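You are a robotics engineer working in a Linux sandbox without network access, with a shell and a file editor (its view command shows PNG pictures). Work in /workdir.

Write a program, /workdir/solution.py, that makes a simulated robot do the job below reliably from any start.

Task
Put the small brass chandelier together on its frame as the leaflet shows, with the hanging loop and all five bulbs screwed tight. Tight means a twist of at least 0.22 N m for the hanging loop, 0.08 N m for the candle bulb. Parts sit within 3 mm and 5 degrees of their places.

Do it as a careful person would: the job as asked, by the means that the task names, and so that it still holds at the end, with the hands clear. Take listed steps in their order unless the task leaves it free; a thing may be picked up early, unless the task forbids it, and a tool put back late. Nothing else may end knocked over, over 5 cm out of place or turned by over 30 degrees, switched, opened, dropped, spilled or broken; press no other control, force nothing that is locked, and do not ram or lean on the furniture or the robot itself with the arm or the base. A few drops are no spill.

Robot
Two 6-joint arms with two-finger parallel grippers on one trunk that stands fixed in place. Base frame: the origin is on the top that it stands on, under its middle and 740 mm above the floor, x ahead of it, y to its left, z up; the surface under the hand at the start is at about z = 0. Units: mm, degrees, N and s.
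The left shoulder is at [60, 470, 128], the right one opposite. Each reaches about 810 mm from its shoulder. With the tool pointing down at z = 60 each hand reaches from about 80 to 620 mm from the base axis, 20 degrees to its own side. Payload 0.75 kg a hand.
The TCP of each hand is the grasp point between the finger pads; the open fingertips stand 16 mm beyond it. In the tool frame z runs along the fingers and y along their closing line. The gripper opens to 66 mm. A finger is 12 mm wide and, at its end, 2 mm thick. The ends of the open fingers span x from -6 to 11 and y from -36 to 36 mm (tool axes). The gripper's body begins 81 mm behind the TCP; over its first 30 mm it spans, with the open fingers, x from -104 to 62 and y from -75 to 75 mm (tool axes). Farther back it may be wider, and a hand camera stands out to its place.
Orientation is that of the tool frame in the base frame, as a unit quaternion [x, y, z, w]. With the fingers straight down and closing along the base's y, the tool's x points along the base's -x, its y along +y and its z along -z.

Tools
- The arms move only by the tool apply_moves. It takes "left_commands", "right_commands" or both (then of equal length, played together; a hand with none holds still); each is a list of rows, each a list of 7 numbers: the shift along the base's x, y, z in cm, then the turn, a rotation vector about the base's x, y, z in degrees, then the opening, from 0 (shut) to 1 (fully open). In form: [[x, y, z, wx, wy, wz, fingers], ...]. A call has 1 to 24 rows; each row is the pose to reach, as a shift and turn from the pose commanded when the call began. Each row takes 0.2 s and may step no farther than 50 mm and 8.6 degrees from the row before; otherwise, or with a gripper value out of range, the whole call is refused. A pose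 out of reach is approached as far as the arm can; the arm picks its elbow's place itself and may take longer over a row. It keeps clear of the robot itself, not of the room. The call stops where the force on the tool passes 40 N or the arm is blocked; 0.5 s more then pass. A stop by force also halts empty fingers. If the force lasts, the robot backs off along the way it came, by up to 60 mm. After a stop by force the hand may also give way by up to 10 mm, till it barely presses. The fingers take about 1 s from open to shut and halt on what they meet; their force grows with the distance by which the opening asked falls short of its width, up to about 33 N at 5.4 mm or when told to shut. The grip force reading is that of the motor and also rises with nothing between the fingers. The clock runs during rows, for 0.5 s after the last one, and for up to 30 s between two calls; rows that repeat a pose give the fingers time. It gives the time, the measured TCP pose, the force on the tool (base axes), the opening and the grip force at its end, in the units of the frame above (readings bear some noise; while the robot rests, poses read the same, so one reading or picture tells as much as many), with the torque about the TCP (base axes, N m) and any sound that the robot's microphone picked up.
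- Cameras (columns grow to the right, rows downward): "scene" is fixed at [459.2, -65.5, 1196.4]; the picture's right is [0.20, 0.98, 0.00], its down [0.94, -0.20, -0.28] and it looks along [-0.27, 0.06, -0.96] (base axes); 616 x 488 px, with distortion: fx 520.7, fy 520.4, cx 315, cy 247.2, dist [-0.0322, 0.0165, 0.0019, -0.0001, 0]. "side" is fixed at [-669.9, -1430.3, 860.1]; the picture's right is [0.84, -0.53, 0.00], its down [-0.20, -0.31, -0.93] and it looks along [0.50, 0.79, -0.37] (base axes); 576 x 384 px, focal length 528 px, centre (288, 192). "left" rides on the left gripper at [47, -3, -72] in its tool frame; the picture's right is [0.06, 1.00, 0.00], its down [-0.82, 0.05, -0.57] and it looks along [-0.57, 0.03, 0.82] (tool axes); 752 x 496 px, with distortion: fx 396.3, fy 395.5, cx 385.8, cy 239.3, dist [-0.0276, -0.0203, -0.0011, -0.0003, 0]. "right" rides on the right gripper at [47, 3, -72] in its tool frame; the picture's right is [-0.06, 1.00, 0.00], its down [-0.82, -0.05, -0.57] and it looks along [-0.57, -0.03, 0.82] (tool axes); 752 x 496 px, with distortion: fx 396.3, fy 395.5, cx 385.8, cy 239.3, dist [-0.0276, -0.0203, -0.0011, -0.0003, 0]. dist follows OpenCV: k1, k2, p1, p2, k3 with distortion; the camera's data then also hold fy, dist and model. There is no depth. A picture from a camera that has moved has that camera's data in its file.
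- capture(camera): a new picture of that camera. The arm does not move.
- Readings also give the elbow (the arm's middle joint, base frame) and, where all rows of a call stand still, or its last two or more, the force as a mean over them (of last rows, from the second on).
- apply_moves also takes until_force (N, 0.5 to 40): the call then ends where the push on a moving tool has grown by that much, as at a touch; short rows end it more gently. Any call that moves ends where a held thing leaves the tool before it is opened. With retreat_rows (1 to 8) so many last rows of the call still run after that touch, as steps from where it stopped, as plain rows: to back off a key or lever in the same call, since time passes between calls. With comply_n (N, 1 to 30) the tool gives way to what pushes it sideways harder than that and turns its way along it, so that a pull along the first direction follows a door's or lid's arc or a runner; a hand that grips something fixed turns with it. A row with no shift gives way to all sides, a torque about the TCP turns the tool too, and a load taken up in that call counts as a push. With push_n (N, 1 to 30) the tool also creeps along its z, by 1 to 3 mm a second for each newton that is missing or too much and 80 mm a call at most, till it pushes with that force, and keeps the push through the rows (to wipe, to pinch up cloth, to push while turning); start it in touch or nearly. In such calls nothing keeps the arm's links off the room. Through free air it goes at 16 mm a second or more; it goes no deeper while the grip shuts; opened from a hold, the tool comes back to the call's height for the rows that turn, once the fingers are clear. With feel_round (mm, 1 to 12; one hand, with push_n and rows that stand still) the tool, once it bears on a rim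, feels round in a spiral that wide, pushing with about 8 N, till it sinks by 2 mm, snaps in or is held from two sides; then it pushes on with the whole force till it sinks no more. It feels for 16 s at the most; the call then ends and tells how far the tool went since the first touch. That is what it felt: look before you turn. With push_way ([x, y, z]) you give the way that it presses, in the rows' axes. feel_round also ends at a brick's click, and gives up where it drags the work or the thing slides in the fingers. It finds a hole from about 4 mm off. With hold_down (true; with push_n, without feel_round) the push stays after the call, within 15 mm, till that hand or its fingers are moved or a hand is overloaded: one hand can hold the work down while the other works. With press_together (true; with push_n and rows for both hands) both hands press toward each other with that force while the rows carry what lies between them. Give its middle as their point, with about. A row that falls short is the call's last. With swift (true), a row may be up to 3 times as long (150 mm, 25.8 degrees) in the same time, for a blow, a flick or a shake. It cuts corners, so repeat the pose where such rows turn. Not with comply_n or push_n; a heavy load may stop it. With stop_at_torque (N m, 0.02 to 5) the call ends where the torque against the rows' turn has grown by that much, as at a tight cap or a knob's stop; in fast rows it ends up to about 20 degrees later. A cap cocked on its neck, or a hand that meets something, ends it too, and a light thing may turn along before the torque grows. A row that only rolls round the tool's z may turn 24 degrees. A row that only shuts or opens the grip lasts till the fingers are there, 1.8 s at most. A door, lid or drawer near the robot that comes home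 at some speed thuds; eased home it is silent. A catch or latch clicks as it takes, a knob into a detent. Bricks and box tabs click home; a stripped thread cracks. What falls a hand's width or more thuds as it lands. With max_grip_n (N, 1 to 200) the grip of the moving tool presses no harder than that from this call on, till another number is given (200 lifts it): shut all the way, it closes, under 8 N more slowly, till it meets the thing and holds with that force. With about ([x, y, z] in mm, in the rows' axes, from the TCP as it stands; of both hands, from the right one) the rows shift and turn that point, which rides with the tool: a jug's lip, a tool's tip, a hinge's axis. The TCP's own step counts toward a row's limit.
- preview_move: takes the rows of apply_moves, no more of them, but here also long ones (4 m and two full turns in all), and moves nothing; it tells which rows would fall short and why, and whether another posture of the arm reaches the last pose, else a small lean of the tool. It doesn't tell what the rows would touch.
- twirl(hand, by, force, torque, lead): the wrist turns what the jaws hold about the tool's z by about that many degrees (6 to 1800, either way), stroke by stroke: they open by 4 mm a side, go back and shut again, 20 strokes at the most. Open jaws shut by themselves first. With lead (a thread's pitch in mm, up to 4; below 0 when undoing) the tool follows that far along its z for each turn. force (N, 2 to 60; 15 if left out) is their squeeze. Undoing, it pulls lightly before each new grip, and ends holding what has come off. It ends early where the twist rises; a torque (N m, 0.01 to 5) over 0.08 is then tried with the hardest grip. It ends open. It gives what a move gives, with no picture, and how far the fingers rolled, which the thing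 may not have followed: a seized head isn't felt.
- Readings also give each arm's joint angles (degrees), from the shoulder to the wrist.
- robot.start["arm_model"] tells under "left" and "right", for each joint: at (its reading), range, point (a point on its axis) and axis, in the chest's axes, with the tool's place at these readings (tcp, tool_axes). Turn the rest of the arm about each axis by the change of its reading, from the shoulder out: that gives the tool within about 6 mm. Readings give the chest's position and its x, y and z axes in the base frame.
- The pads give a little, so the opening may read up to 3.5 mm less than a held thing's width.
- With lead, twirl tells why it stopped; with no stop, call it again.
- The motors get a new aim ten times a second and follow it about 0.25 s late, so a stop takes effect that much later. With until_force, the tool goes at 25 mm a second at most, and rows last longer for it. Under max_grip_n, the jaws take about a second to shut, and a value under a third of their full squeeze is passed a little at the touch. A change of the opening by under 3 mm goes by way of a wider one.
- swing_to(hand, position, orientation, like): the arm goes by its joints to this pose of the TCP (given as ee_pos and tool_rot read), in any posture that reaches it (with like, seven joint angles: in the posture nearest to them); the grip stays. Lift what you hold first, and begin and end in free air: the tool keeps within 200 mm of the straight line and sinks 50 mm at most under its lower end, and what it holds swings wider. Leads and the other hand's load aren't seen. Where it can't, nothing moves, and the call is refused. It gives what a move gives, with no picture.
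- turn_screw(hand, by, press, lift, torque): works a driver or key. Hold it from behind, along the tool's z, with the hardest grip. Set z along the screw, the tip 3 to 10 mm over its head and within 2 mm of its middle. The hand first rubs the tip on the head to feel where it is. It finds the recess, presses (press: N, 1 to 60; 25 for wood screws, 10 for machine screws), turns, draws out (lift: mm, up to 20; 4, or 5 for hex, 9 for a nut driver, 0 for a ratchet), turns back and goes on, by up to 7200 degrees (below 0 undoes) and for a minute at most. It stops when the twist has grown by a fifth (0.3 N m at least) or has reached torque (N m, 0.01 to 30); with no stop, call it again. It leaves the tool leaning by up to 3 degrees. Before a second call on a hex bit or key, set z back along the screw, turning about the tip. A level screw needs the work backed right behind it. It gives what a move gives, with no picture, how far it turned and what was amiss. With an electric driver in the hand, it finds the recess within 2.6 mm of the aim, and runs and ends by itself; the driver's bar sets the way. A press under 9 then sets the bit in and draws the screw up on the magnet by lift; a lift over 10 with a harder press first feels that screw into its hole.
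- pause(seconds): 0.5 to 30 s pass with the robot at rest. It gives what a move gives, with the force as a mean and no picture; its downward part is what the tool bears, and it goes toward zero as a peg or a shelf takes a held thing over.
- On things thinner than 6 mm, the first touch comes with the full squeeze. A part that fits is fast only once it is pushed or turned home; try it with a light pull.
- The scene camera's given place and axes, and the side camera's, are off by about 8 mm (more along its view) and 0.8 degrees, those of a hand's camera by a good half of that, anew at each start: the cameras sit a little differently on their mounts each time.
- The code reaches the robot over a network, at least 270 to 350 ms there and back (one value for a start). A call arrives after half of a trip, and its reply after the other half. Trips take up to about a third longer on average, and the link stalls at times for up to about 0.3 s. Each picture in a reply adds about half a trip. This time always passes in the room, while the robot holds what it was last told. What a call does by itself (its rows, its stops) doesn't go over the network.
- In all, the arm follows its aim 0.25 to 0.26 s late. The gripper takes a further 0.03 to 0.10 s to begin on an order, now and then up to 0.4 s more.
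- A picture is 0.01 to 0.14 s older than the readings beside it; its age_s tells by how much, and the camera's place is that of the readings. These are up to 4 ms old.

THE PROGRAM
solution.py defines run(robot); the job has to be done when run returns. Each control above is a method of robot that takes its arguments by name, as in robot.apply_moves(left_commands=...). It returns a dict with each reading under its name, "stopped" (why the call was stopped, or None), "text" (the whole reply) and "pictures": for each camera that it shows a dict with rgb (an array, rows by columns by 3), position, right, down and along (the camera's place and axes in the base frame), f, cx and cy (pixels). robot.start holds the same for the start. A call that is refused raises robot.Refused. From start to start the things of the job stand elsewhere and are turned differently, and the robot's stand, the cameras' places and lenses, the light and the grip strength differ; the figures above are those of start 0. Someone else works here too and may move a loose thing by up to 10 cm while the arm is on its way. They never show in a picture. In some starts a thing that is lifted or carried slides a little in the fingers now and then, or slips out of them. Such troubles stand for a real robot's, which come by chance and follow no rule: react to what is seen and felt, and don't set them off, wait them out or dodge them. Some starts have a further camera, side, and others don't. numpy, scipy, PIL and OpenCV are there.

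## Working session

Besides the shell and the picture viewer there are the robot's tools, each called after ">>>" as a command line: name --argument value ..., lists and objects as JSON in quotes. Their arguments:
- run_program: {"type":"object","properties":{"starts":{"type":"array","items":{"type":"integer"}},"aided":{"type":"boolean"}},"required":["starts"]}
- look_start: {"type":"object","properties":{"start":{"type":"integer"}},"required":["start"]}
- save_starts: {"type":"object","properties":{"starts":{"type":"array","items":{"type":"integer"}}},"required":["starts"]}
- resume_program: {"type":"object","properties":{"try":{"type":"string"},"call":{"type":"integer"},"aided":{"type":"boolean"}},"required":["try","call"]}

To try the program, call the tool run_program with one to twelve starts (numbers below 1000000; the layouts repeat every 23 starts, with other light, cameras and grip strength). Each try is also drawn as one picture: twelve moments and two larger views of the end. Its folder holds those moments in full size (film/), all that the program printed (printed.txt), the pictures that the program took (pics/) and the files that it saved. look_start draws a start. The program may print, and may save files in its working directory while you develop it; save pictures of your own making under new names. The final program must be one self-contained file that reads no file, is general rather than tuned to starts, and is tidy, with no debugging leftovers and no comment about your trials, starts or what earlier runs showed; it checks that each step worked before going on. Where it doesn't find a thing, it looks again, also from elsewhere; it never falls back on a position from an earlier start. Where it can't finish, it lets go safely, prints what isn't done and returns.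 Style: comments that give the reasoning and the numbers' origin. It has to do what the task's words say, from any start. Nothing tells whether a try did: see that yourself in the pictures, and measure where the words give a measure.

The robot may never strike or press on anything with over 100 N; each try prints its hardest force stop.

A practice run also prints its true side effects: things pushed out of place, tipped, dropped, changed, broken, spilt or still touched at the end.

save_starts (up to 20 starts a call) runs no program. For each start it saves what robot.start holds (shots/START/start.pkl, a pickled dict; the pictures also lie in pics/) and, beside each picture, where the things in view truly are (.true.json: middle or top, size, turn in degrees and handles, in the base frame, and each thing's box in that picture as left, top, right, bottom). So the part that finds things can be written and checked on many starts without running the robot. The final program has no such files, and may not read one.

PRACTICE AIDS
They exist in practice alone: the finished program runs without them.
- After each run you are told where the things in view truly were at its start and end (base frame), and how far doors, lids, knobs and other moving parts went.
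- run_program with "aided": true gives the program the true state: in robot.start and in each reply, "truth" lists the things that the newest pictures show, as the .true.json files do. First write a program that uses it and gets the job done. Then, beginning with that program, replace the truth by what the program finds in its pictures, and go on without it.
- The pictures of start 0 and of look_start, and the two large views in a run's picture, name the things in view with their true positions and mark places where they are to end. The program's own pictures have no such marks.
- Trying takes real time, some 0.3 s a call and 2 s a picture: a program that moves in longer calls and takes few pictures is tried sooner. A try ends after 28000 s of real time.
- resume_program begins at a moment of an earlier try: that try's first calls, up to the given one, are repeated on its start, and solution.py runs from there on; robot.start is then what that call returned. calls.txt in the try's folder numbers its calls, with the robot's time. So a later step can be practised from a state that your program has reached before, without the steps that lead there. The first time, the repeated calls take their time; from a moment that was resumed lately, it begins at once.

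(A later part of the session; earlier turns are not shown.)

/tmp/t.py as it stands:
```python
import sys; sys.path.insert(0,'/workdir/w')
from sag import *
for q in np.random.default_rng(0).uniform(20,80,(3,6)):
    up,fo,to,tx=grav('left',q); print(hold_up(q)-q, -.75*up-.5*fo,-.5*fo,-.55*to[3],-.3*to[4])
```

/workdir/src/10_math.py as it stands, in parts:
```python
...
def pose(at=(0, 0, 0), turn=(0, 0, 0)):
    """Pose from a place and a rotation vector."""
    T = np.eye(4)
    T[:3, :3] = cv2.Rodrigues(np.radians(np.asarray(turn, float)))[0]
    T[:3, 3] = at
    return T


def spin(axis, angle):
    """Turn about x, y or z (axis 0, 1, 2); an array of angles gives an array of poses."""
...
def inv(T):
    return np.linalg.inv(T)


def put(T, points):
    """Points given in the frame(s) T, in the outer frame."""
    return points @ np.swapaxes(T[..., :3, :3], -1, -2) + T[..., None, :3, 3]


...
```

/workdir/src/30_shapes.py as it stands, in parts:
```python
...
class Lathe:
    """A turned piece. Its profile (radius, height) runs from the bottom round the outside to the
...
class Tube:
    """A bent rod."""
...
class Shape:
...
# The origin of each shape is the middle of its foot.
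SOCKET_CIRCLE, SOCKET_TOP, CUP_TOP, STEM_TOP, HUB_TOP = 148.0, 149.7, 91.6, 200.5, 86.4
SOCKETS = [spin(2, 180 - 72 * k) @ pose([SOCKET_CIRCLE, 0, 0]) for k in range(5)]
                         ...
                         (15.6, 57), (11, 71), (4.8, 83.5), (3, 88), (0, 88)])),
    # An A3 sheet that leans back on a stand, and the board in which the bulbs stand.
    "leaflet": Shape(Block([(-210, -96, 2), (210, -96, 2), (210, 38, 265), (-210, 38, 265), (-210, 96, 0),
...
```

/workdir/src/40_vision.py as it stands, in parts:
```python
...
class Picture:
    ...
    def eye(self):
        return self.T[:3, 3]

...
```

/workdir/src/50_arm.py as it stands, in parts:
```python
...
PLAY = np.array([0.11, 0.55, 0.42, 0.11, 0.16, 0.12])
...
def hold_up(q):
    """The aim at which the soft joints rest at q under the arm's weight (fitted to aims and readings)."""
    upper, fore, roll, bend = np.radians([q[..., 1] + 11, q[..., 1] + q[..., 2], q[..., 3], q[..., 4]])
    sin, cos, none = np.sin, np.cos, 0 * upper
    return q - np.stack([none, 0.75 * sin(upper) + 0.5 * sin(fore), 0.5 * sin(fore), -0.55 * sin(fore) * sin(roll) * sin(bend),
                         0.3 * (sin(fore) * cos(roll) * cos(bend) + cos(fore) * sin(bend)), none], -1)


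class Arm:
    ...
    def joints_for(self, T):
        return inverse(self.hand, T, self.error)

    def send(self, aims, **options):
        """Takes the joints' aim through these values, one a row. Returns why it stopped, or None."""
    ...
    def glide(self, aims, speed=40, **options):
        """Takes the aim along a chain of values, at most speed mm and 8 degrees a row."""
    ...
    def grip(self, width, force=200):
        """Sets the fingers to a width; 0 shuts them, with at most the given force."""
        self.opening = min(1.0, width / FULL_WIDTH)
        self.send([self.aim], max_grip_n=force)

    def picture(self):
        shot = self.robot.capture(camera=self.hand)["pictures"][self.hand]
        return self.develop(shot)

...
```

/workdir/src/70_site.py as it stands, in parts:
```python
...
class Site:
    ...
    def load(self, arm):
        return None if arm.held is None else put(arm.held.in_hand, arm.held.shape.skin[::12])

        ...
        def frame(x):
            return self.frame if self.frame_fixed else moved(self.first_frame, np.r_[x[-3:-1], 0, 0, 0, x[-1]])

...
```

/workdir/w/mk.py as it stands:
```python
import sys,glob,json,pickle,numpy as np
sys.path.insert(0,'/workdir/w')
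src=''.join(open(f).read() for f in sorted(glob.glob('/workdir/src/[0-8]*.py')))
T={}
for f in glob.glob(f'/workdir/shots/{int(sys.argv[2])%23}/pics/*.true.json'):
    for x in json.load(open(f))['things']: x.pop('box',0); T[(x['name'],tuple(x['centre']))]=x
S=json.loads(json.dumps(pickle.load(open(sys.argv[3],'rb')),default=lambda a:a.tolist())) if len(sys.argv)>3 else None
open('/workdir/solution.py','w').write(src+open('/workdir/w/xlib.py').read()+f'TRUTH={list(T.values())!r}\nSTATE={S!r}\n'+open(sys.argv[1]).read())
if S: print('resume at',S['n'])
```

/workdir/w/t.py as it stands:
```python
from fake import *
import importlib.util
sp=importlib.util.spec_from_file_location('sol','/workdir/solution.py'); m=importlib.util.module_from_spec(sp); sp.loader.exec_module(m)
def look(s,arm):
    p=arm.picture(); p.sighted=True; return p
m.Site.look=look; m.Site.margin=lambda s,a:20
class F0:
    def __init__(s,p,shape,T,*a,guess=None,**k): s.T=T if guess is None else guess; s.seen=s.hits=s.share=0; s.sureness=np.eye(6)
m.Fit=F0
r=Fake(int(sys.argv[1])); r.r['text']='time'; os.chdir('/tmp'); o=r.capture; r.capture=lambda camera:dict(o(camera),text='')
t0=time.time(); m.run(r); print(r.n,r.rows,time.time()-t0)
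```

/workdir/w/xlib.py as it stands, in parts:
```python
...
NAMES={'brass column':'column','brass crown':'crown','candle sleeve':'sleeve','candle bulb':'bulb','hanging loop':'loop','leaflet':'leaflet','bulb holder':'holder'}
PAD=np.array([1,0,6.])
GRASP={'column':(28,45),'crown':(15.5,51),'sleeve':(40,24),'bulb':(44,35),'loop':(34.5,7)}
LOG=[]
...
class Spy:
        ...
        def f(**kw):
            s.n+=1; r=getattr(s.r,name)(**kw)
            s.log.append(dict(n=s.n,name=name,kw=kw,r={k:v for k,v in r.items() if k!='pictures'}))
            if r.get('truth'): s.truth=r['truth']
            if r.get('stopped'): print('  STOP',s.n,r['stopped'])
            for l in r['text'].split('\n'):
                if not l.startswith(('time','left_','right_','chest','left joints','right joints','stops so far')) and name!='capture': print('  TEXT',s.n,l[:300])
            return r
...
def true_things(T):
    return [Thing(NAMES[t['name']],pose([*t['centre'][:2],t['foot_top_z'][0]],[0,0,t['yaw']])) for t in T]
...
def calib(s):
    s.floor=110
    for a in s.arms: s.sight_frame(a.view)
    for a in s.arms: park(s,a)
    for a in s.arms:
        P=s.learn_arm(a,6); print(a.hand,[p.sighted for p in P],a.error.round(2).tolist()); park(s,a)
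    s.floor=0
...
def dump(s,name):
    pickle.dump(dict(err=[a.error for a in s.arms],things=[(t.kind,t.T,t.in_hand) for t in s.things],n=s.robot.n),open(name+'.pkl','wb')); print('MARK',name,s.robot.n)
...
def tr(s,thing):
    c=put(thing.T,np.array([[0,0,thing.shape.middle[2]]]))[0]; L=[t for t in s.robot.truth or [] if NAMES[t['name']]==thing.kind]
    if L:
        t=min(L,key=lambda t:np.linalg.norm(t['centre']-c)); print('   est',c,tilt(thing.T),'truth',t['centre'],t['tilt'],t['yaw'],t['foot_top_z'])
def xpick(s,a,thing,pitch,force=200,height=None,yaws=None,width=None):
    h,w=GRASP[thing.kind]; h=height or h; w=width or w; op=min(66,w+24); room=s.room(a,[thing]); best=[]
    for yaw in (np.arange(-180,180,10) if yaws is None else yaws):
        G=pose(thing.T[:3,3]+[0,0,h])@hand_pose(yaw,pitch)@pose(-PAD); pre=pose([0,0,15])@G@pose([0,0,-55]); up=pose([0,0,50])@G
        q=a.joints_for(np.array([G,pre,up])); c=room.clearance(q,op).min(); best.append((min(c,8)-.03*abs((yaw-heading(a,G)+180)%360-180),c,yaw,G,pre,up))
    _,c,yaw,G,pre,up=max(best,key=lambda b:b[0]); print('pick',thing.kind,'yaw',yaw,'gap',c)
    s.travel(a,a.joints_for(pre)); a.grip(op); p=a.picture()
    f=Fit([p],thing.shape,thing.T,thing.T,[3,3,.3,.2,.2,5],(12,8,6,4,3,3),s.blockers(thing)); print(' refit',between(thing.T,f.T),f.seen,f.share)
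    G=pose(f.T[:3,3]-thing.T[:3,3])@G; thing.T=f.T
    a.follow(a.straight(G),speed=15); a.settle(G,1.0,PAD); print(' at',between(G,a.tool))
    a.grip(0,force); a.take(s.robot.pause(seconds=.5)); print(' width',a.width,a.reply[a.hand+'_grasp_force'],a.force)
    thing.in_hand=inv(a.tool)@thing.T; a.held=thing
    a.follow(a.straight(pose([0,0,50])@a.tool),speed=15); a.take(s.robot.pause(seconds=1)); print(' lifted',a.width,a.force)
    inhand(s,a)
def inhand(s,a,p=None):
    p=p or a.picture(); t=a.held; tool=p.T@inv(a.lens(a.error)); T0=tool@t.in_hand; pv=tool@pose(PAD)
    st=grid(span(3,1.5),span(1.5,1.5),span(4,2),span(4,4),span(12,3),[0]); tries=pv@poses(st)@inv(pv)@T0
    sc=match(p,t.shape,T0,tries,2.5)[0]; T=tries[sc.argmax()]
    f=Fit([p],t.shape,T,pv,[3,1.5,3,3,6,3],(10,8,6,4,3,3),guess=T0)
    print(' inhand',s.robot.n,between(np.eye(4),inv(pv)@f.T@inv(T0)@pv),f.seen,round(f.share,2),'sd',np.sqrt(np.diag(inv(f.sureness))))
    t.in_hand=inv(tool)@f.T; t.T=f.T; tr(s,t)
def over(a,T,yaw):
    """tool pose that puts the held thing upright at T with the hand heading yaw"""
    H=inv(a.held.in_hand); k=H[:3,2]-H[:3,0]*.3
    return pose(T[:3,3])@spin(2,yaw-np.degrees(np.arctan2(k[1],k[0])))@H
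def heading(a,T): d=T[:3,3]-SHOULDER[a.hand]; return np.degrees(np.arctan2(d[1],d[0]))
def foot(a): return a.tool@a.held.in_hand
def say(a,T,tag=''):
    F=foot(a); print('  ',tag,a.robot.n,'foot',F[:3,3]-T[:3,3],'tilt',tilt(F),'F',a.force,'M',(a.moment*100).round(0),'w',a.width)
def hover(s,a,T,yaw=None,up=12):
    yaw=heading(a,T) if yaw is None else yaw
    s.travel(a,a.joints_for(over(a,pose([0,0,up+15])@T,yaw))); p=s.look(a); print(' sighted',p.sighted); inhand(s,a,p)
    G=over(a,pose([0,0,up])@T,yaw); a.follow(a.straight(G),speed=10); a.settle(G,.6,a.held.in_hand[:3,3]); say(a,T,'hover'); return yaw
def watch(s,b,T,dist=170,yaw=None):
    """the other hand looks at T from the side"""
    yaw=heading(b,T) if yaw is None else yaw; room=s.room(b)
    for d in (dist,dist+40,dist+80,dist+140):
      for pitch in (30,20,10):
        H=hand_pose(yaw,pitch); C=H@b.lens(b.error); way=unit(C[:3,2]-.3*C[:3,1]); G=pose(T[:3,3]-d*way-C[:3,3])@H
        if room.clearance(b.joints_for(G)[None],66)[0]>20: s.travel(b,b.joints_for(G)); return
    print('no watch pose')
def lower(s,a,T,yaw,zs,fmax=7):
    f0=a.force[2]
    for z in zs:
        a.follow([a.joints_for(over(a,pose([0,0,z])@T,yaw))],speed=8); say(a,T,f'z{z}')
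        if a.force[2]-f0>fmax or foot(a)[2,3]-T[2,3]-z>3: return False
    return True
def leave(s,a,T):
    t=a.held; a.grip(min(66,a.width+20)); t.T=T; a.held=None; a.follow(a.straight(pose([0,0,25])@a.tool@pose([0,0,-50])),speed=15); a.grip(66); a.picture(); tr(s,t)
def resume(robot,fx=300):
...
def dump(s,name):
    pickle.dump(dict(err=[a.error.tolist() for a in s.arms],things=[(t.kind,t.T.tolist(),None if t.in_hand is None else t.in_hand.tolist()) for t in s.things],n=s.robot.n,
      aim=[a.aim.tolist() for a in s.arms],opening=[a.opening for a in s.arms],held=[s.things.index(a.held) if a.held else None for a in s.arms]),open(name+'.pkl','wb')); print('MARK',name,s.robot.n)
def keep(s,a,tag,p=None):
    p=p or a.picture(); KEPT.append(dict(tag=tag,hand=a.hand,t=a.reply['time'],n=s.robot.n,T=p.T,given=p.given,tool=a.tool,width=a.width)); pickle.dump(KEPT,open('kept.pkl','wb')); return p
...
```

View /workdir/w/a.png

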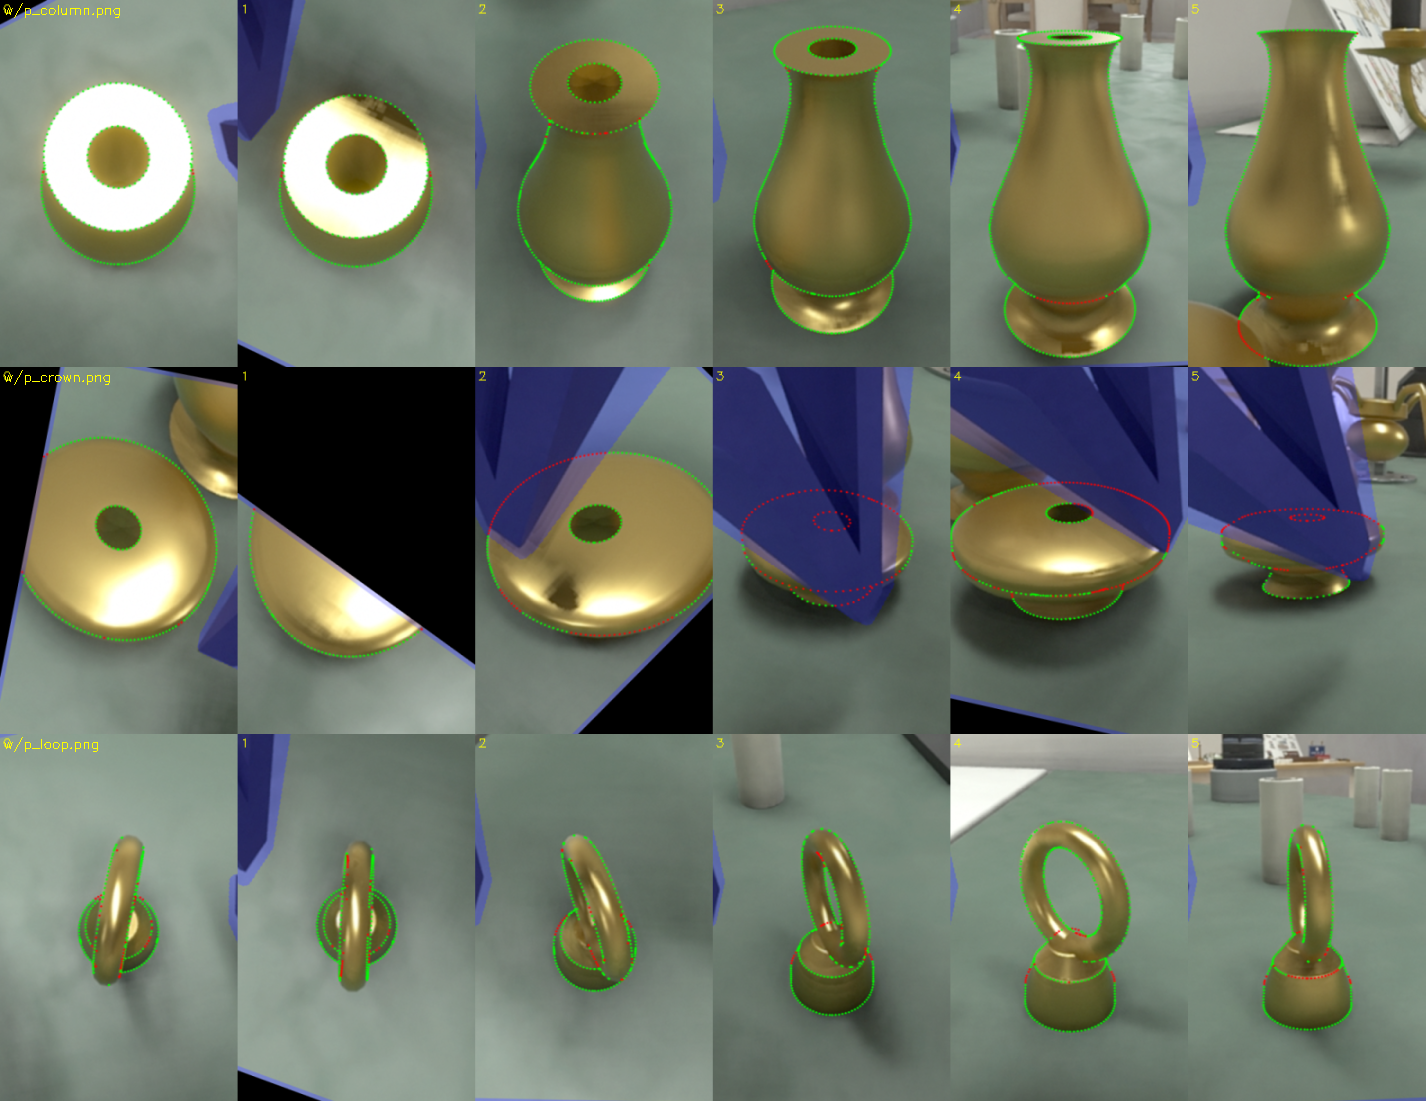

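```bash
cd /workdir; export OMP_NUM_THREADS=1; python3 - <<'E'
p='src/30_shapes.py'; s=open(p).read()
a=s.index("SOCKET_CIRCLE, SOCKET_TOP"); b=s.index("    # An A3 sheet")
s=s[:a]+'''SOCKET_CIRCLE, SOCKET_TOP, CUP_TOP, STEM_TOP, HUB_TOP = 148.0, 151.5, 93.0, 201.9, 87.8
SOCKETS = [spin(2, 180 - 72 * k) @ pose([SOCKET_CIRCLE, 0, 0]) for k in range(5)]
BRANCH = [(30.5, 0, 77.1), (42.5, 0, 93), (52.3, 0, 96.2), (69.1, 0, 97.1), (74, 0, 89.6), (89.2, 0, 41),
          (105.5, 0, 28.7), (120.1, 0, 27.2), (137, 0, 36.5), (145.7, 0, 52.5), (148.9, 0, 77.4)]
FRAME = Shape(
    Lathe([(0, 1.4), (44.2, 1.4), (44.2, 5.2), (0, 5.2)]),
    Lathe([(0, 16.2), (14.7, 20.3), (27.2, 30.6), (33.4, 41.8), (30.5, 53.3), (22.2, 59.4), (0, 59.4)]),
    Lathe([(0, 67.8), (30.7, 67.8), (30.7, 81.9), (21.5, 86.5), (0, HUB_TOP)]),
    Lathe([(0, HUB_TOP), (4.9, HUB_TOP), (4.9, 199.3), (4.1, STEM_TOP), (0, STEM_TOP)]),
    *[piece for S in SOCKETS for piece in (
        Tube(put(S @ pose([-SOCKET_CIRCLE, 0, 0]), np.array(BRANCH)), 3.8),
        Lathe([(0, 77.1), (10.7, 77.1), (31.6, 81.5), (31.6, 82), (0, 82)], at=S[:3, 3]),
        Lathe([(0, 81.8), (6, 81.8), (10.8, 87.4), (14.1, 92), (0, 92)], rims=[3], at=S[:3, 3]),
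        Lathe([(0, CUP_TOP), (9, CUP_TOP), (9, 149.5), (7.6, SOCKET_TOP), (0, SOCKET_TOP)], at=S[:3, 3]))])
RING = np.array([(15.45 * np.cos(a), 0, 33.9 + 15.45 * np.sin(a)) for a in np.linspace(0, 2 * np.pi, 41)])
SHAPES = {
    "column": Shape(Lathe([(0, 0), (19.9, 0), (19.6, 0.4), (16.6, 3.1), (14.5, 6), (13.8, 9), (14.4, 12.5),
                           (18.6, 16.5), (21.4, 21), (22.4, 25.5), (22.7, 29.5), (21.5, 34.5), (17.7, 43.5),
                           (13.8, 53.5), (11.7, 61.5), (10.2, 67.5), (9.7, 73.5), (10.6, 78.5), (12.9, 81.7),
                           (5.4, 81.7), (5.4, 70), (0, 70)], rims=[18, 19])),
    "crown": Shape(Lathe([(0, 0), (14.2, 0), (11.8, 4), (12.2, 8.5), (18.9, 11.5), (23.2, 14.2), (25.7, 16.5),
                          (25.7, 19.9), (21.3, 22.6), (11.5, 23.4), (5.4, 23.7), (5.4, 12), (0, 12)], rims=[10])),
    "loop": Shape(Lathe([(0, 0), (12.8, 0), (11.8, 6.5), (9.9, 13.3), (4.5, 19.5), (0, 19.5)], rims=[3]),
                  Tube(RING, 3.3)),
    "sleeve": Shape(Lathe([(0, 0), (11.9, 0), (11.9, 57.6), (9.5, 57.6), (9.5, 45), (0, 45)], rims=[2, 3])),
    "bulb": Shape(Lathe([(0, 0), (2.5, 0), (6, 3.5), (6, 14), (9.1, 14), (11.1, 21), (12.3, 25), (15.3, 32), (16.8, 39),
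                         (17.1, 46), (16.7, 54), (14.3, 63), (11.5, 71), (8, 79), (3, 87.7), (0, 87.7)])),
'''+s[b:]
open(p,'w').write(s)
import pickle,numpy as np
S=pickle.load(open('runs/012_start14/calib.pkl','rb')); S['err']=[e+np.eye(17)[2]*1.4 for e in S['err']]
S['things']=[(k,T+np.outer([42,-45,0,0],[0,0,0,1])*(k=='crown'),H) for k,T,H in S['things']]
pickle.dump(S,open('w/calib14.pkl','wb'))
p='w/xlib.py'; s=open(p).read()
s=s.replace("GRASP={'column':(28,45),'crown':(15.5,51),'sleeve':(40,24),'bulb':(44,35),'loop':(34.5,7)}","GRASP={'column':(28,45),'crown':(18,52),'sleeve':(40,24),'bulb':(46,35),'loop':(34,7)}")
s=s.replace("[3,1.5,3,3,6,3],(10,8,6,4,3,3)","[3,1.5,3,1,6,3],(10,8,6,4,3,3)")
s=s.replace("p=p or a.picture(); t=a.held;","p=keep(s,a,'in_'+a.held.kind,p); t=a.held;")
a=s.index('def lower('); b=s.index('def leave(')
s=s[:a]+'''def lower(s,a,T,yaw,zs,lag=9,speed=8):
    """absolute aims, no belief clipping"""
    lead=np.clip(a.aim-hold_up(a.q),-PLAY,PLAY); q=a.q
    for z in zs:
        q2=a.joints_for(over(a,pose([0,0,z])@T,yaw)); lead=lead+(PLAY*np.sign(q2-q)-lead)*np.clip(abs(q2-q)/.2-.3,0,1); q=q2
        a.glide([hold_up(q)+lead],speed=speed); say(a,T,f'z{z}')
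        if foot(a)[2,3]-T[2,3]-z>lag: return False
    return True
def relax(a): a.glide([hold_up(a.q)],speed=15)
'''+s[b:]
s=s.replace("'w',a.width)","'w',a.width,'aim-q',(a.aim-hold_up(a.q)).round(1))")
open(p,'w').write(s)
E
cat > w/x6.py <<'E'
def feel(s,a,T,n=6,r=4):
    a.send([a.aim]*2,push_n=n,feel_round=r,push_way=[0,0,-1]); say(a,T,'feel'); a.aim=hold_up(a.q)
def xrun(robot):
    s=resume(robot)
    L,R=s.arms; get=lambda k:[t for t in s.things if t.kind==k]
    stem=s.frame@pose([0,0,STEM_TOP])
    t=get('column')[0]; xpick(s,L,t,45); watch(s,R,stem,200); yaw=hover(s,L,stem); keep(s,R,'w'); dump(s,'colhover')
    ok=lower(s,L,stem,yaw,[8,5,2,0,-2,-4,-7,-10,-14,-20]); keep(s,R,'w')
    if not ok: feel(s,L,stem); keep(s,R,'w')
    if foot(L)[2,3]>195: return
    lower(s,L,stem,yaw,[-40,-60,-80,-100,-110,-115,-120,-125,-130,-140,-150],lag=30); keep(s,R,'w'); relax(L); say(L,stem,'relaxed')
    if foot(L)[2,3]>100: return
    leave(s,L,s.frame@pose([0,0,HUB_TOP])); dump(s,'colon')
    t=get('crown')[0]; xpick(s,L,t,35); yaw=hover(s,L,stem); keep(s,R,'w'); dump(s,'crownhover')
    ok=lower(s,L,stem,yaw,[8,5,2,0,-2,-4,-7,-10,-14,-20]); keep(s,R,'w')
    if not ok: feel(s,L,stem); keep(s,R,'w')
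    if foot(L)[2,3]>195: return
    lower(s,L,stem,yaw,[-28,-34,-40,-46]); relax(L)
    if foot(L)[2,3]>175: return
    leave(s,L,s.frame@pose([0,0,HUB_TOP+81.7])); keep(s,R,'w'); dump(s,'crownon')
E
python3 w/mk.py w/x6.py 14 w/calib14.pkl; python3 w/t.py 14 | tail -3
```

```text
resume at 33
   z-46 121 foot [  1.1  -1.1 -47.1] tilt [ 0.  -0.1] F [ 0.5 -0.4  0.4] M [-3.  3.  5.] w 0.0 aim-q [ 0.1  0.2  0.8 -0.1 -0.3  0.2]
MARK crownon 127
73 229 1.559046983718872
```

>>> resume_program --try "012_start14" --call 33 --aided true

```text
start 14: the program crashed; ended at 186 s after 63 calls; force stops 0; side effects: none; picture: runs/015_start14/film.png
truly, at the start (base frame, mm): brass column middle [410.0, 265.0, 41.0], turned -107.0 degrees; brass crown middle [377.0, 369.0, 12.0], turned -84.0 degrees; candle sleeve middle [89.0, 329.0, 29.0], turned -114.0 degrees; candle sleeve middle [58.0, 274.0, 29.0], turned -95.0 degrees; candle sleeve middle [210.0, 189.0, 29.0], turned -130.0 degrees; candle sleeve middle [233.0, 350.0, 29.0], turned -104.0 degrees; candle sleeve middle [271.0, 223.0, 29.0], turned -122.0 degrees; hanging loop middle [311.0, 449.0, 27.0], turned -124.0 degrees; candle bulb middle [295.0, -214.0, 52.0], turned -117.0 degrees; candle bulb middle [265.0, -273.0, 52.0], turned -117.0 degrees; candle bulb middle [235.0, -332.0, 52.0], turned -117.0 degrees; candle bulb middle [339.0, -273.0, 52.0], turned -117.0 degrees; candle bulb middle [309.0, -332.0, 52.0], turned -117.0 degrees; bulb holder middle [295.0, -288.0, 11.0], turned -117.0 degrees; leaflet middle [547.0, -206.0, 133.0], turned -87.0 degrees
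truly, at the end (base frame, mm): brass column middle [301.0, 10.0, 127.0], turned -125.0 degrees; brass crown middle [356.0, 313.0, 12.0], turned -88.0 degrees; candle sleeve middle [89.0, 329.0, 29.0], turned -114.0 degrees; candle sleeve middle [58.0, 274.0, 29.0], turned -95.0 degrees; candle sleeve middle [210.0, 189.0, 29.0], turned -130.0 degrees; candle sleeve middle [233.0, 350.0, 29.0], turned -104.0 degrees; candle sleeve middle [271.0, 223.0, 29.0], turned -122.0 degrees; hanging loop middle [311.0, 449.0, 27.0], turned -124.0 degrees; candle bulb middle [295.0, -214.0, 52.0], turned -117.0 degrees; candle bulb middle [265.0, -273.0, 52.0], turned -117.0 degrees; candle bulb middle [235.0, -332.0, 52.0], turned -117.0 degrees; candle bulb middle [339.0, -273.0, 52.0], turned -117.0 degrees; candle bulb middle [309.0, -332.0, 52.0], turned -117.0 degrees; bulb holder middle [295.0, -288.0, 11.0], turned -117.0 degrees; leaflet middle [547.0, -206.0, 133.0], turned -87.0 degrees; tall side middle [270.0, 724.0, 51.0], turned 0.0 degrees
 0.4  0.1 -0.1  0.1]
   z-110 72 foot [  -0.6   -0.  -107.7] tilt [0.  0.3] F [ 1.9 -2.2  1.2] M [10.  9.  3.] w 45.1 aim-q [ 0.1  0.9  0.3 -0.2 -0.2  0.5]
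   z-115 73 foot [  -0.4   -0.5 -113. ] tilt [-0.3  0.6] F [ 1.5 -2.7  0.8] M [12.  6.  1.] w 45.1 aim-q [-0.   0.8  0.1  1.4  0.5 -1.6]
   z-120 74 foot [  -0.4   -0.6 -116.9] tilt [-0.2  0.7] F [-0.1  0.   3.2] M [ 7. 12. -1.] w 45.1 aim-q [-0.   1.   0.1  1.8  0.5 -1.9]
   z-125 75 foot [   0.4   -2.  -117.1] tilt [-0.4  1.3] F [-1.5  3.   8. ] M [ 8. 20. -2.] w 45.1 aim-q [-0.   1.3  0.3  1.7  0.6 -1.6]
   z-130 76 foot [   1.6   -2.7 -118.6] tilt [-1.4  1.4] F [-0.5 -0.5  8.4] M [  4. -14.   3.] w 43.5 aim-q [-0.   1.6  0.2  0.2  0.8 -0.9]
   z-140 77 foot [   3.    -5.1 -123.5] tilt [-1.2  2.3] F [-0.3  0.  11.8] M [ 5.  3. -2.] w 41.0 aim-q [-0.   1.8  0.7  0.5  0.8 -0.5]
   z-150 78 foot [   4.8   -7.5 -126.3] tilt [-2.1  3.1] F [-1.8  4.  17.7] M [ 16. -11.   4.] w 40.1 aim-q [ 0.   2.4  0.9 -0.3  1.3 -0.2]
   relaxed 80 foot [   4.7   -7.6 -126.3] tilt [-2.2  3.2] F [ 0.1  0.3 -1. ] M [11.  7.  2.] w 40.1 aim-q [ 0.1  0.  -0.1 -1.3  0.2  1.4]
   est [300.   10.  128.7] [0. 0.] truth [301.0, 10.0, 127.0] 0 -125.0 [86.0, 168.0]
MARK colon 84
pick crown yaw -40 gap 6.578901463932903
 refit [-0.  0.  0.  0.  0.  0.] 117 0.0
 at [ 0.6 -0.4 -0.5 -0.  -0.1  0.1]
 width 0.0 23.3 [ 0.7 -0.6 -1.3]
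 lifted 0.0 [ 0.4 -0.3 -2.2]
 inhand 96 [ 0. -0.  0. -0. -0.  0.] 124 0.0 sd [3.  1.5 3.  1.  6.  3. ]
Traceback (most recent call last):
  File "solution.py", line 886, in run
    try: xrun(robot)
         ~~~~^^^^^^^
  File "solution.py", line 1007, in xrun
    t=get('crown')[0]; xpick(s,L,t,35); yaw=hover(s,L,stem); keep(s,R,'w'); dump(s,'crownhover')
                       ~~~~~^^^^^^^^^^
  File "solution.py", line 936, in xpick
    inhand(s,a)
    ~~~~~~^^^^^
  File "solution.py", line 943, in inhand
    t.in_hand=inv(tool)@f.T; t.T=f.T; tr(s,t)
                                      ~~^^^^^
  File "solution.py", line 920, in tr
    c=put(thing.T,np.array([[0,0,thing.shape.middle[2]]]))[0]; L=[t for t in s.robot.truth or [] if NAMES[t['name']]==thing.kind]
                                                                                                    ~~~~~^^^^^^^^^^^
KeyError: 'tall side'
```

```bash
cd /workdir; head -42 runs/015_start14/printed.txt | cut -c1-200; cat runs/015_start14/calls.txt | sed -n '30,45p' | cut -c1-150; ls runs/015_start14/pics/*.png | xargs -n1 basename | tr '\n' ' '
```

```text
pick column yaw -60 gap 8.383662318901994
 refit [-0.1  1.3 -0.4 -0.  -0.  -0. ] 174 0.9540229885057471
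 at [ 0.7 -0.4 -0.3  0.1 -0.1 -0. ]
 width 45.8 32.8 [-1.6  0.2  1. ]
 lifted 45.6 [ 0.7 -0.6 -3.2]
 inhand 46 [-0.5  2.3  1.2  0.   0.2  0.3] 274 0.88 sd [0.1 0.1 0.1 0.9 0.5 0.9]
   est [413.  268.3  88.6] [ 0.1 -0.4] truth [413.0, 268.0, 89.0] 0 -107.0 [48.0, 130.0]
 sighted True
 inhand 49 [ 0.6 -0.1 -1.9 -0.1  0.7  0.8] 267 0.87 sd [0.1 0.1 0.1 1.  0.5 0.9]
   est [297.7  10.9 271.6] [-0.7 -0.9] truth [298.0, 11.0, 272.0] 1 -113.0 [231.0, 314.0]
   hover 55 foot [ 0.7  0.  12.1] tilt [ 0.2 -0. ] F [ 1.8 -2.1 -0.7] M [ 0. -4. -1.] w 45.1 aim-q [-0.3 -0.6  0.5  0.4 -0.1 -0.6]
MARK colhover 56
   z8 57 foot [0.3 1.1 6.2] tilt [ 0.1 -0. ] F [ 1.7 -3.9 -0.8] M [10.  8.  2.] w 45.1 aim-q [-0.3 -0.5  0.   0.7  0.1 -0.9]
   z5 58 foot [0.8 1.1 4.3] tilt [-0.   0.2] F [ 2.8 -3.3 -0.1] M [10.  7. -2.] w 45.1 aim-q [-0.4 -0.3 -0.   0.6  0.3 -0.7]
   z2 59 foot [0.7 0.4 3. ] tilt [-0.2  0.5] F [ 1.6 -2.1  0.1] M [ 8.  6. -2.] w 45.1 aim-q [-0.3 -0.1  0.1  0.4  0.4 -0.4]
   z0 60 foot [0.4 0.4 1.9] tilt [-0.2  0.4] F [ 0.3 -2.2  0.6] M [8. 2. 1.] w 45.1 aim-q [-0.2  0.   0.2  0.3  0.3 -0.3]
   z-2 61 foot [0.3 0.5 0.4] tilt [-0.2  0.6] F [ 0.5 -2.8 -0.8] M [12.  7.  2.] w 45.1 aim-q [-0.2  0.1  0.   0.4  0.4 -0.4]
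   z-4 62 foot [ 0.2  0.9 -0.6] tilt [-0.3  0.5] F [ 0.9 -1.9 -0.5] M [8. 7. 0.] w 45.1 aim-q [-0.2  0.2  0.2  0.4  0.1 -0.6]
   z-7 63 foot [-0.5 -0.1 -2.1] tilt [-0.5  0.7] F [ 0.2 -0.9 -0.6] M [-10.   1.   4.] w 45.1 aim-q [-0.   0.5  0.2  0.   0.3 -0.2]
   z-10 64 foot [-0.5  0.1 -4.3] tilt [-0.5  0.7] F [ 0.9 -0.4 -0.2] M [3. 5. 1.] w 45.1 aim-q [-0.   0.7  0.3 -0.   0.2 -0.1]
   z-14 65 foot [-0.5  0.1 -9.9] tilt [-0.4  0.4] F [ 1.3 -0.7  0.5] M [6. 5. 0.] w 45.1 aim-q [-0.   0.7  0.3  0.1 -0.  -0.2]
   z-20 66 foot [ -0.7  -0.1 -17.9] tilt [-0.4  0.5] F [ 0.6 -0.5  0.8] M [ 7.  6. -1.] w 45.1 aim-q [ 0.   0.9  0.  -0.1  0.4 -0.1]
   z-40 68 foot [ -0.1  -0.5 -38.2] tilt [-0.5  0.4] F [-0.4  0.7  0. ] M [-1. -4.  2.] w 45.1 aim-q [ 0.2  0.8  0.2 -0.5  0.4  0.3]
   z-60 69 foot [ -0.6  -0.4 -57.4] tilt [0.  0.3] F [ 0.7 -3.1  1. ] M [14.  7. -2.] w 45.1 aim-q [ 0.   0.8  0.5  0.3 -0.2 -0.2]
   z-80 70 foot [ -0.4  -0.2 -76.6] tilt [-0.   0.4] F [-0.2 -2.1  0.6] M [10.  5. -3.] w 45.1 aim-q [ 0.   0.9  0.5  0.4 -0.2 -0.3]
   z-100 71 foot [ -0.5  -0.2 -98. ] tilt [0.  0.3] F [ 0.5 -2.5  0.3] M [ 9.  3. -2.] w 45.1 aim-q [ 0.1  0.8  0.4  0.1 -0.1  0.1]
   z-110 72 foot [  -0.6   -0.  -107.7] tilt [0.  0.3] F [ 1.9 -2.2  1.2] M [10.  9.  3.] w 45.1 aim-q [ 0.1  0.9  0.3 -0.2 -0.2  0.5]
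   z-115 73 foot [  -0.4   -0.5 -113. ] tilt [-0.3  0.6] F [ 1.5 -2.7  0.8] M [12.  6.  1.] w 45.1 aim-q [-0.   0.8  0.1  1.4  0.5 -1.6]
   z-120 74 foot [  -0.4   -0.6 -116.9] tilt [-0.2  0.7] F [-0.1  0.   3.2] M [ 7. 12. -1.] w 45.1 aim-q [-0.   1.   0.1  1.8  0.5 -1.9]
   z-125 75 foot [   0.4   -2.  -117.1] tilt [-0.4  1.3] F [-1.5  3.   8. ] M [ 8. 20. -2.] w 45.1 aim-q [-0.   1.3  0.3  1.7  0.6 -1.6]
   z-130 76 foot [   1.6   -2.7 -118.6] tilt [-1.4  1.4] F [-0.5 -0.5  8.4] M [  4. -14.   3.] w 43.5 aim-q [-0.   1.6  0.2  0.2  0.8 -0.9]
   z-140 77 foot [   3.    -5.1 -123.5] tilt [-1.2  2.3] F [-0.3  0.  11.8] M [ 5.  3. -2.] w 41.0 aim-q [-0.   1.8  0.7  0.5  0.8 -0.5]
   z-150 78 foot [   4.8   -7.5 -126.3] tilt [-2.1  3.1] F [-1.8  4.  17.7] M [ 16. -11.   4.] w 40.1 aim-q [ 0.   2.4  0.9 -0.3  1.3 -0.2]
   relaxed 80 foot [   4.7   -7.6 -126.3] tilt [-2.2  3.2] F [ 0.1  0.3 -1. ] M [11.  7.  2.] w 40.1 aim-q [ 0.1  0.  -0.1 -1.3  0.2  1.4]
   est [300.   10.  128.7] [0. 0.] truth [301.0, 10.0, 127.0] 0 -125.0 [86.0, 168.0]
MARK colon 84
pick crown yaw -40 gap 6.578901463932903
 refit [-0.  0.  0.  0.  0.  0.] 117 0.0
 at [ 0.6 -0.4 -0.5 -0.  -0.1  0.1]
 width 0.0 23.3 [ 0.7 -0.6 -1.3]
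 lifted 0.0 [ 0.4 -0.3 -2.2]
 inhand 96 [ 0. -0.  0. -0. -0.  0.] 124 0.0 sd [3.  1.5 3.  1.  6.  3. ]
30 90.0 s capture
31 95.5 s apply_moves
32 95.9 s capture
33 90.7 s apply_moves
34 91.1 s capture
35 91.7 s capture
36 93.3 s pause
37 96.6 s apply_moves
38 97.7 s apply_moves
39 98.2 s capture
40 100.6 s apply_moves
41 101.9 s apply_moves
42 103.8 s apply_moves
43 105.3 s pause
44 107.3 s apply_moves
45 109.2 s pause
048_left.png 049_right.png 055_left.png 063_left.png 068_left.png 076_right.png 089_right.png 103_right.png 109_left.png 112_left.png 122_left.png 
```

```bash
cd /workdir; export OMP_NUM_THREADS=1; python3 - <<'E'
p='w/xlib.py'; s=open(p).read()
s=s.replace("if NAMES[t['name']]==thing.kind]","if NAMES.get(t['name'])==thing.kind]")
s=s.replace("def xpick(s,a,thing,pitch,force=200,height=None,yaws=None,width=None):","def xpick(s,a,thing,pitch,force=200,height=None,yaws=None,width=None,again=True):")
s=s.replace("""a.grip(op); p=a.picture()
""","""a.grip(op); p=keep(s,a,'pre_'+thing.kind)
    L=[t for t in s.robot.truth or [] if NAMES.get(t['name'])==thing.kind]
    if L and again:
        t=min(L,key=lambda t:np.linalg.norm(t['centre'][:2]-thing.T[:2,3]))
        if 5<np.linalg.norm(t['centre'][:2]-thing.T[:2,3])<120:
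            print('moved'); thing.T=true_things([t])[0].T; return xpick(s,a,thing,pitch,force,height,yaws,width,False)
""")
s=s.replace("t.in_hand=inv(tool)@f.T; t.T=f.T; tr(s,t)","t.in_hand=inv(tool)@f.T; t.T=f.T; print('   grasp point',put(t.in_hand,np.array([[0,0,GRASP[t.kind][0]]]))[0],'axis',t.in_hand[:3,2]*57.3); tr(s,t)")
s=s.replace("(a.aim-hold_up(a.q)).round(1))","(a.aim-hold_up(a.q)).round(1)[1:3])")
open(p,'w').write(s)
import pickle,numpy as np
S=pickle.load(open('runs/015_start14/colon.pkl','rb'))
for k,T,H in S['things']:
    if k=='crown': T[0][3],T[1][3]=356,313
    if k=='column': T[2][3]=86.2
pickle.dump(S,open('w/s.pkl','wb'))
E
cat > w/x6.py <<'E'
def feel(s,a,T,n=6,r=4):
    a.send([a.aim]*2,push_n=n,feel_round=r,push_way=[0,0,-1]); say(a,T,'feel'); a.aim=hold_up(a.q)
def xrun(robot):
    s=resume(robot)
    L,R=s.arms; get=lambda k:[t for t in s.things if t.kind==k]
    stem=s.frame@pose([0,0,STEM_TOP])
    t=get('crown')[0]; xpick(s,L,t,35); yaw=hover(s,L,stem); keep(s,R,'w'); dump(s,'crownhover')
    ok=lower(s,L,stem,yaw,[6,2,-2,-6,-10,-14]); keep(s,R,'w')
    if not ok: feel(s,L,stem); keep(s,R,'w')
    if foot(L)[2,3]>198: return
    lower(s,L,stem,yaw,[-28,-34,-38,-42],lag=6); relax(L)
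    if foot(L)[2,3]>175: return
    leave(s,L,s.frame@pose([0,0,168])); keep(s,R,'w'); dump(s,'crownon')
    t=get('loop')[0]; y0=np.degrees(np.arctan2(t.T[1,0],t.T[0,0]))
    xpick(s,L,t,20,height=46,yaws=[y0,y0+180],width=20); yaw=hover(s,L,stem,heading(L,stem)+40); keep(s,R,'w'); dump(s,'loophover')
    lower(s,L,stem,yaw,[6,2,-2,-5,-8,-11,-14,-17],lag=7); keep(s,R,'w');  keep(s,L,'w'); dump(s,'loopdown')
E
python3 w/mk.py w/x6.py 14 w/s.pkl; python3 w/t.py 14 | tail -3
```

```text
resume at 84
 lifted 0.0 [ 0.5 -0.4  0.4]
 inhand 96 [-0.  0.  0.  0.  0. -0.] 0 0 sd [1. 1. 1. 1. 1. 1.]
   grasp point [ 0.7 -0.8  6. ] axis [-32.9   0.1 -46.9]Traceback (most recent call last):
  File "/workdir/w/t.py", line 11, in <module>
    t0=time.time(); m.run(r); print(r.n,r.rows,time.time()-t0)
                    ~~~~~^^^
  File "/workdir/solution.py", line 886, in run
    try: xrun(robot)
         ~~~~^^^^^^^
  File "/workdir/solution.py", line 1005, in xrun
    t=get('crown')[0]; xpick(s,L,t,35); yaw=hover(s,L,stem); keep(s,R,'w'); dump(s,'crownhover')
                                            ~~~~~^^^^^^^^^^
  File "/workdir/solution.py", line 959, in hover
    s.travel(a,a.joints_for(over(a,pose([0,0,up+15])@T,yaw))); p=s.look(a); print(' sighted',p.sighted); inhand(s,a,p)
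    ~~~~~~~~^^^^^^^^^^^^^^^^^^^^^^^^^^^^^^^^^^^^^^^^^^^^^^^^^
  File "/workdir/solution.py", line 759, in travel
    stopped = arm.follow(self.room(arm).route(q, arm.width, self.load(arm), self.rng, self.margin(arm)))
                         ~~~~~~~~~~~~~~~~~~~~^^^^^^^^^^^^^^^^^^^^^^^^^^^^^^^^^^^^^^^^^^^^^^^^^^^^^^^^^^
  File "/workdir/solution.py", line 710, in route
    raise Trouble(f"the {arm.hand} arm finds no free way")
sol.Trouble: the left arm finds no free way
```

>>> resume_program --try "015_start14" --call 84 --aided true

```text
start 14: the program ran to its end; ended at 204 s after 29 calls; force stops 0; side effects: none; picture: runs/016_start14/film.png
truly, at the start (base frame, mm): brass column middle [410.0, 265.0, 41.0], turned -107.0 degrees; brass crown middle [377.0, 369.0, 12.0], turned -84.0 degrees; candle sleeve middle [89.0, 329.0, 29.0], turned -114.0 degrees; candle sleeve middle [58.0, 274.0, 29.0], turned -95.0 degrees; candle sleeve middle [210.0, 189.0, 29.0], turned -130.0 degrees; candle sleeve middle [233.0, 350.0, 29.0], turned -104.0 degrees; candle sleeve middle [271.0, 223.0, 29.0], turned -122.0 degrees; hanging loop middle [311.0, 449.0, 27.0], turned -124.0 degrees; candle bulb middle [295.0, -214.0, 52.0], turned -117.0 degrees; candle bulb middle [265.0, -273.0, 52.0], turned -117.0 degrees; candle bulb middle [235.0, -332.0, 52.0], turned -117.0 degrees; candle bulb middle [339.0, -273.0, 52.0], turned -117.0 degrees; candle bulb middle [309.0, -332.0, 52.0], turned -117.0 degrees; bulb holder middle [295.0, -288.0, 11.0], turned -117.0 degrees; leaflet middle [547.0, -206.0, 133.0], turned -87.0 degrees
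truly, at the end (base frame, mm): brass column middle [301.0, 10.0, 127.0], turned -128.0 degrees; brass crown middle [375.0, 304.0, 12.0], turned -94.0 degrees; candle sleeve middle [89.0, 329.0, 29.0], turned -114.0 degrees; candle sleeve middle [58.0, 274.0, 29.0], turned -95.0 degrees; candle sleeve middle [210.0, 189.0, 29.0], turned -130.0 degrees; candle sleeve middle [233.0, 350.0, 29.0], turned -104.0 degrees; candle sleeve middle [271.0, 223.0, 29.0], turned -122.0 degrees; hanging loop middle [311.0, 449.0, 27.0], turned -124.0 degrees; candle bulb middle [295.0, -214.0, 52.0], turned -117.0 degrees; candle bulb middle [265.0, -273.0, 52.0], turned -117.0 degrees; candle bulb middle [235.0, -332.0, 52.0], turned -117.0 degrees; candle bulb middle [339.0, -273.0, 52.0], turned -117.0 degrees; candle bulb middle [309.0, -332.0, 52.0], turned -117.0 degrees; leaflet middle [547.0, -206.0, 133.0], turned -87.0 degrees; bulb holder middle [295.0, -288.0, 11.0], turned -117.0 degrees
pick crown yaw -10 gap 6.578901463932853
moved
pick crown yaw 0 gap 6.578901463932942
 refit [0. 0. 0. 0. 0. 0.] 116 0.0
 at [-0.6  0.3  0.3  0.1 -0.2  0.5]
 width 0.0 24.9 [-1.2  0.2  0.2]
 lifted 0.0 [ 0.4 -0.1 -2.1]
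 inhand 99 [ 0. -0. -0.  0. -0.  0.] 128 0.0 sd [3.  1.5 3.  1.  6.  3. ]
   grasp point [2.  0.3 6.3] axis [-33.1   0.  -46.8]
   est [379.3 367.7  62.5] [-0.2  0.1] truth [375.0, 304.0, 12.0] 0 -94.0 [0.0, 24.0]
 sighted True
 inhand 101 [  1.4   0.3   0.9  -0.1 -11.8   0.2] 112 0.25 sd [0.3 0.2 0.9 0.9 1.1 2.6]
   grasp point [3.3 0.6 7.4] axis [-22.8  -0.1 -52.6]
   est [298.6   7.1 239.5] [-5.8 10.2] truth [375.0, 304.0, 12.0] 0 -94.0 [0.0, 24.0]
   hover 103 foot [ 0.1  0.1 12.5] tilt [0.1 0.2] F [-1.1  0.9 -0.2] M [-7. -4. -1.] w 0.0 aim-q [0.6 0.1]
MARK crownhover 104
   z6 105 foot [-0.1  0.9  4. ] tilt [ 0.4 -0.4] F [ 0.8 -1.3  1.4] M [10.  7.  1.] w 0.0 aim-q [0.4 0.5]
   z2 106 foot [0.  0.9 0.3] tilt [ 0.4 -0.4] F [ 0.4 -1.3  1.9] M [9. 3. 3.] w 0.0 aim-q [0.3 0.6]
   z-2 107 foot [ 0.1  0.9 -3.9] tilt [ 0.4 -0.4] F [ 1.1 -1.6  1. ] M [ 7.  4. -1.] w 0.0 aim-q [0.3 0.5]
   z-6 108 foot [ 0.2  0.4 -7.1] tilt [ 0.4 -0.3] F [-0.9  1.2  7.2] M [16. 12.  4.] w 0.0 aim-q [0.3 0.7]
   z-10 109 foot [ 0.2  0.4 -7.1] tilt [0.1 0.1] F [-0.8  1.2 10.7] M [15. 13.  3.] w 0.0 aim-q [0.6 0.8]
   z-14 110 foot [ 0.2  0.4 -7.1] tilt [-0.   0.4] F [-2.1  4.8 12.4] M [22. 13. -1.] w 0.0 aim-q [0.8 1.2]
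   z-28 112 foot [ 0.3  0.5 -7.1] tilt [-0.8  1.9] F [-5.1  8.6 20.9] M [34. 22.  2.] w 0.0 aim-q [2.2 1.4]
```

```bash
cd /workdir; export OMP_NUM_THREADS=1; python3 - <<'E'
p='w/xlib.py'; s=open(p).read()
s=s.replace("yaws,width,False)","yaws,width,True)")
s=s.replace("    thing.in_hand=inv(a.tool)@thing.T; a.held=thing","    assert a.width>2 or hasattr(s.robot.r,'rows')\n    thing.in_hand=inv(a.tool)@thing.T; a.held=thing")
open(p,'w').write(s)
import pickle,numpy as np
S=pickle.load(open('w/s.pkl','rb'))
for k,T,H in S['things']:
    if k=='crown': T[0][3],T[1][3]=377,369
pickle.dump(S,open('w/s.pkl','wb'))
E
python3 w/mk.py w/x6.py 14 w/s.pkl
```

```text
resume at 84
```

>>> resume_program --try "015_start14" --call 84 --aided true

```text
start 14: the program ran to its end; ended at 208 s after 31 calls; force stops 0; side effects: none; picture: runs/017_start14/film.png
truly, at the start (base frame, mm): brass column middle [410.0, 265.0, 41.0], turned -107.0 degrees; brass crown middle [377.0, 369.0, 12.0], turned -84.0 degrees; candle sleeve middle [89.0, 329.0, 29.0], turned -114.0 degrees; candle sleeve middle [58.0, 274.0, 29.0], turned -95.0 degrees; candle sleeve middle [210.0, 189.0, 29.0], turned -130.0 degrees; candle sleeve middle [233.0, 350.0, 29.0], turned -104.0 degrees; candle sleeve middle [271.0, 223.0, 29.0], turned -122.0 degrees; hanging loop middle [311.0, 449.0, 27.0], turned -124.0 degrees; candle bulb middle [295.0, -214.0, 52.0], turned -117.0 degrees; candle bulb middle [265.0, -273.0, 52.0], turned -117.0 degrees; candle bulb middle [235.0, -332.0, 52.0], turned -117.0 degrees; candle bulb middle [339.0, -273.0, 52.0], turned -117.0 degrees; candle bulb middle [309.0, -332.0, 52.0], turned -117.0 degrees; bulb holder middle [295.0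, -288.0, 11.0], turned -117.0 degrees; leaflet middle [547.0, -206.0, 133.0], turned -87.0 degrees
truly, at the end (base frame, mm): brass column middle [301.0, 10.0, 127.0], turned -128.0 degrees; brass crown middle [375.0, 303.0, 12.0], turned -96.0 degrees; candle sleeve middle [89.0, 329.0, 29.0], turned -114.0 degrees; candle sleeve middle [58.0, 274.0, 29.0], turned -95.0 degrees; candle sleeve middle [210.0, 189.0, 29.0], turned -130.0 degrees; candle sleeve middle [233.0, 350.0, 29.0], turned -104.0 degrees; candle sleeve middle [271.0, 223.0, 29.0], turned -122.0 degrees; hanging loop middle [311.0, 449.0, 27.0], turned -124.0 degrees; candle bulb middle [295.0, -214.0, 52.0], turned -117.0 degrees; candle bulb middle [265.0, -273.0, 52.0], turned -117.0 degrees; candle bulb middle [235.0, -332.0, 52.0], turned -117.0 degrees; candle bulb middle [339.0, -273.0, 52.0], turned -117.0 degrees; candle bulb middle [309.0, -332.0, 52.0], turned -117.0 degrees; leaflet middle [547.0, -206.0, 133.0], turned -87.0 degrees; bulb holder middle [295.0, -288.0, 11.0], turned -117.0 degrees
pick crown yaw 0 gap 6.578901463932942
 refit [-0.5  0.  -0.1 -0.   0.  -0. ] 117 0.7777777777777778
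 at [ 0.1 -0.8 -0.5 -0.1  0.2  0. ]
 width 0.3 25.3 [-1.7  1.2  0.2]
 lifted 0.3 [ 0.2  0.3 -1.6]
 inhand 97 [ 0.  0.  0. -0. -0. -0.] 124 0.0 sd [3.  1.5 3.  1.  6.  3. ]
   grasp point [1.3 1.  5.4] axis [-32.7  -0.1 -47.1]
   est [380.9 369.2  63.6] [-0.5  0. ] truth [375.0, 303.0, 12.0] 0 -96.0 [0.0, 24.0]
 sighted True
 inhand 99 [  1.8  -1.2   0.6  -0.1 -11.    0.3] 112 0.25 sd [0.3 0.2 1.  0.9 1.2 2.4]
   grasp point [ 3.2 -0.2  6. ] axis [-23.1  -0.3 -52.4]
   est [300.   11.6 238.8] [-5.5  9.3] truth [375.0, 303.0, 12.0] 0 -96.0 [0.0, 24.0]
   hover 105 foot [ 0.1 -0.1 11.1] tilt [ 0.  -0.2] F [ 2.8 -2.8  2.1] M [12.  5. -3.] w 0.3 aim-q [-0.7  0.5]
MARK crownhover 106
   z6 107 foot [-0.   0.   5.1] tilt [ 0.  -0.2] F [ 2.2 -3.8  2.1] M [ 9. 10. -2.] w 0.3 aim-q [-0.7  0.4]
   z2 108 foot [ 0.  -0.2 -0.2] tilt [ 0.  -0.2] F [ 2.2 -4.1  0.5] M [ 9.  7. -3.] w 0.3 aim-q [-0.7  0.3]
   z-2 109 foot [ 0.3 -0.5 -2.9] tilt [-0.  0.] F [ 2.1 -3.2  1.2] M [ 7.  7. -2.] w 0.3 aim-q [-0.6  0.4]
   z-6 110 foot [ 0.6 -0.5 -5.2] tilt [-0.1  0.1] F [ 1.6 -3.4  1.4] M [6. 3. 5.] w 0.3 aim-q [-0.6  0.6]
   z-10 111 foot [ 0.5 -0.2 -5.8] tilt [-0.3  0.4] F [ 0.6 -2.8  5.4] M [10. 10. -5.] w 0.3 aim-q [-0.2  0.6]
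   z-14 112 foot [ 0.5 -0.3 -5.8] tilt [-0.4  0.9] F [ 1.  -1.5  7.5] M [12. 10. -4.] w 0.3 aim-q [0.1 0.7]
   z-28 114 foot [ 0.5 -0.4 -5.7] tilt [-1.1  2.3] F [-4.6  8.4 22.4] M [30. 16. -2.] w 0.3 aim-q [2.4 1.2]
```

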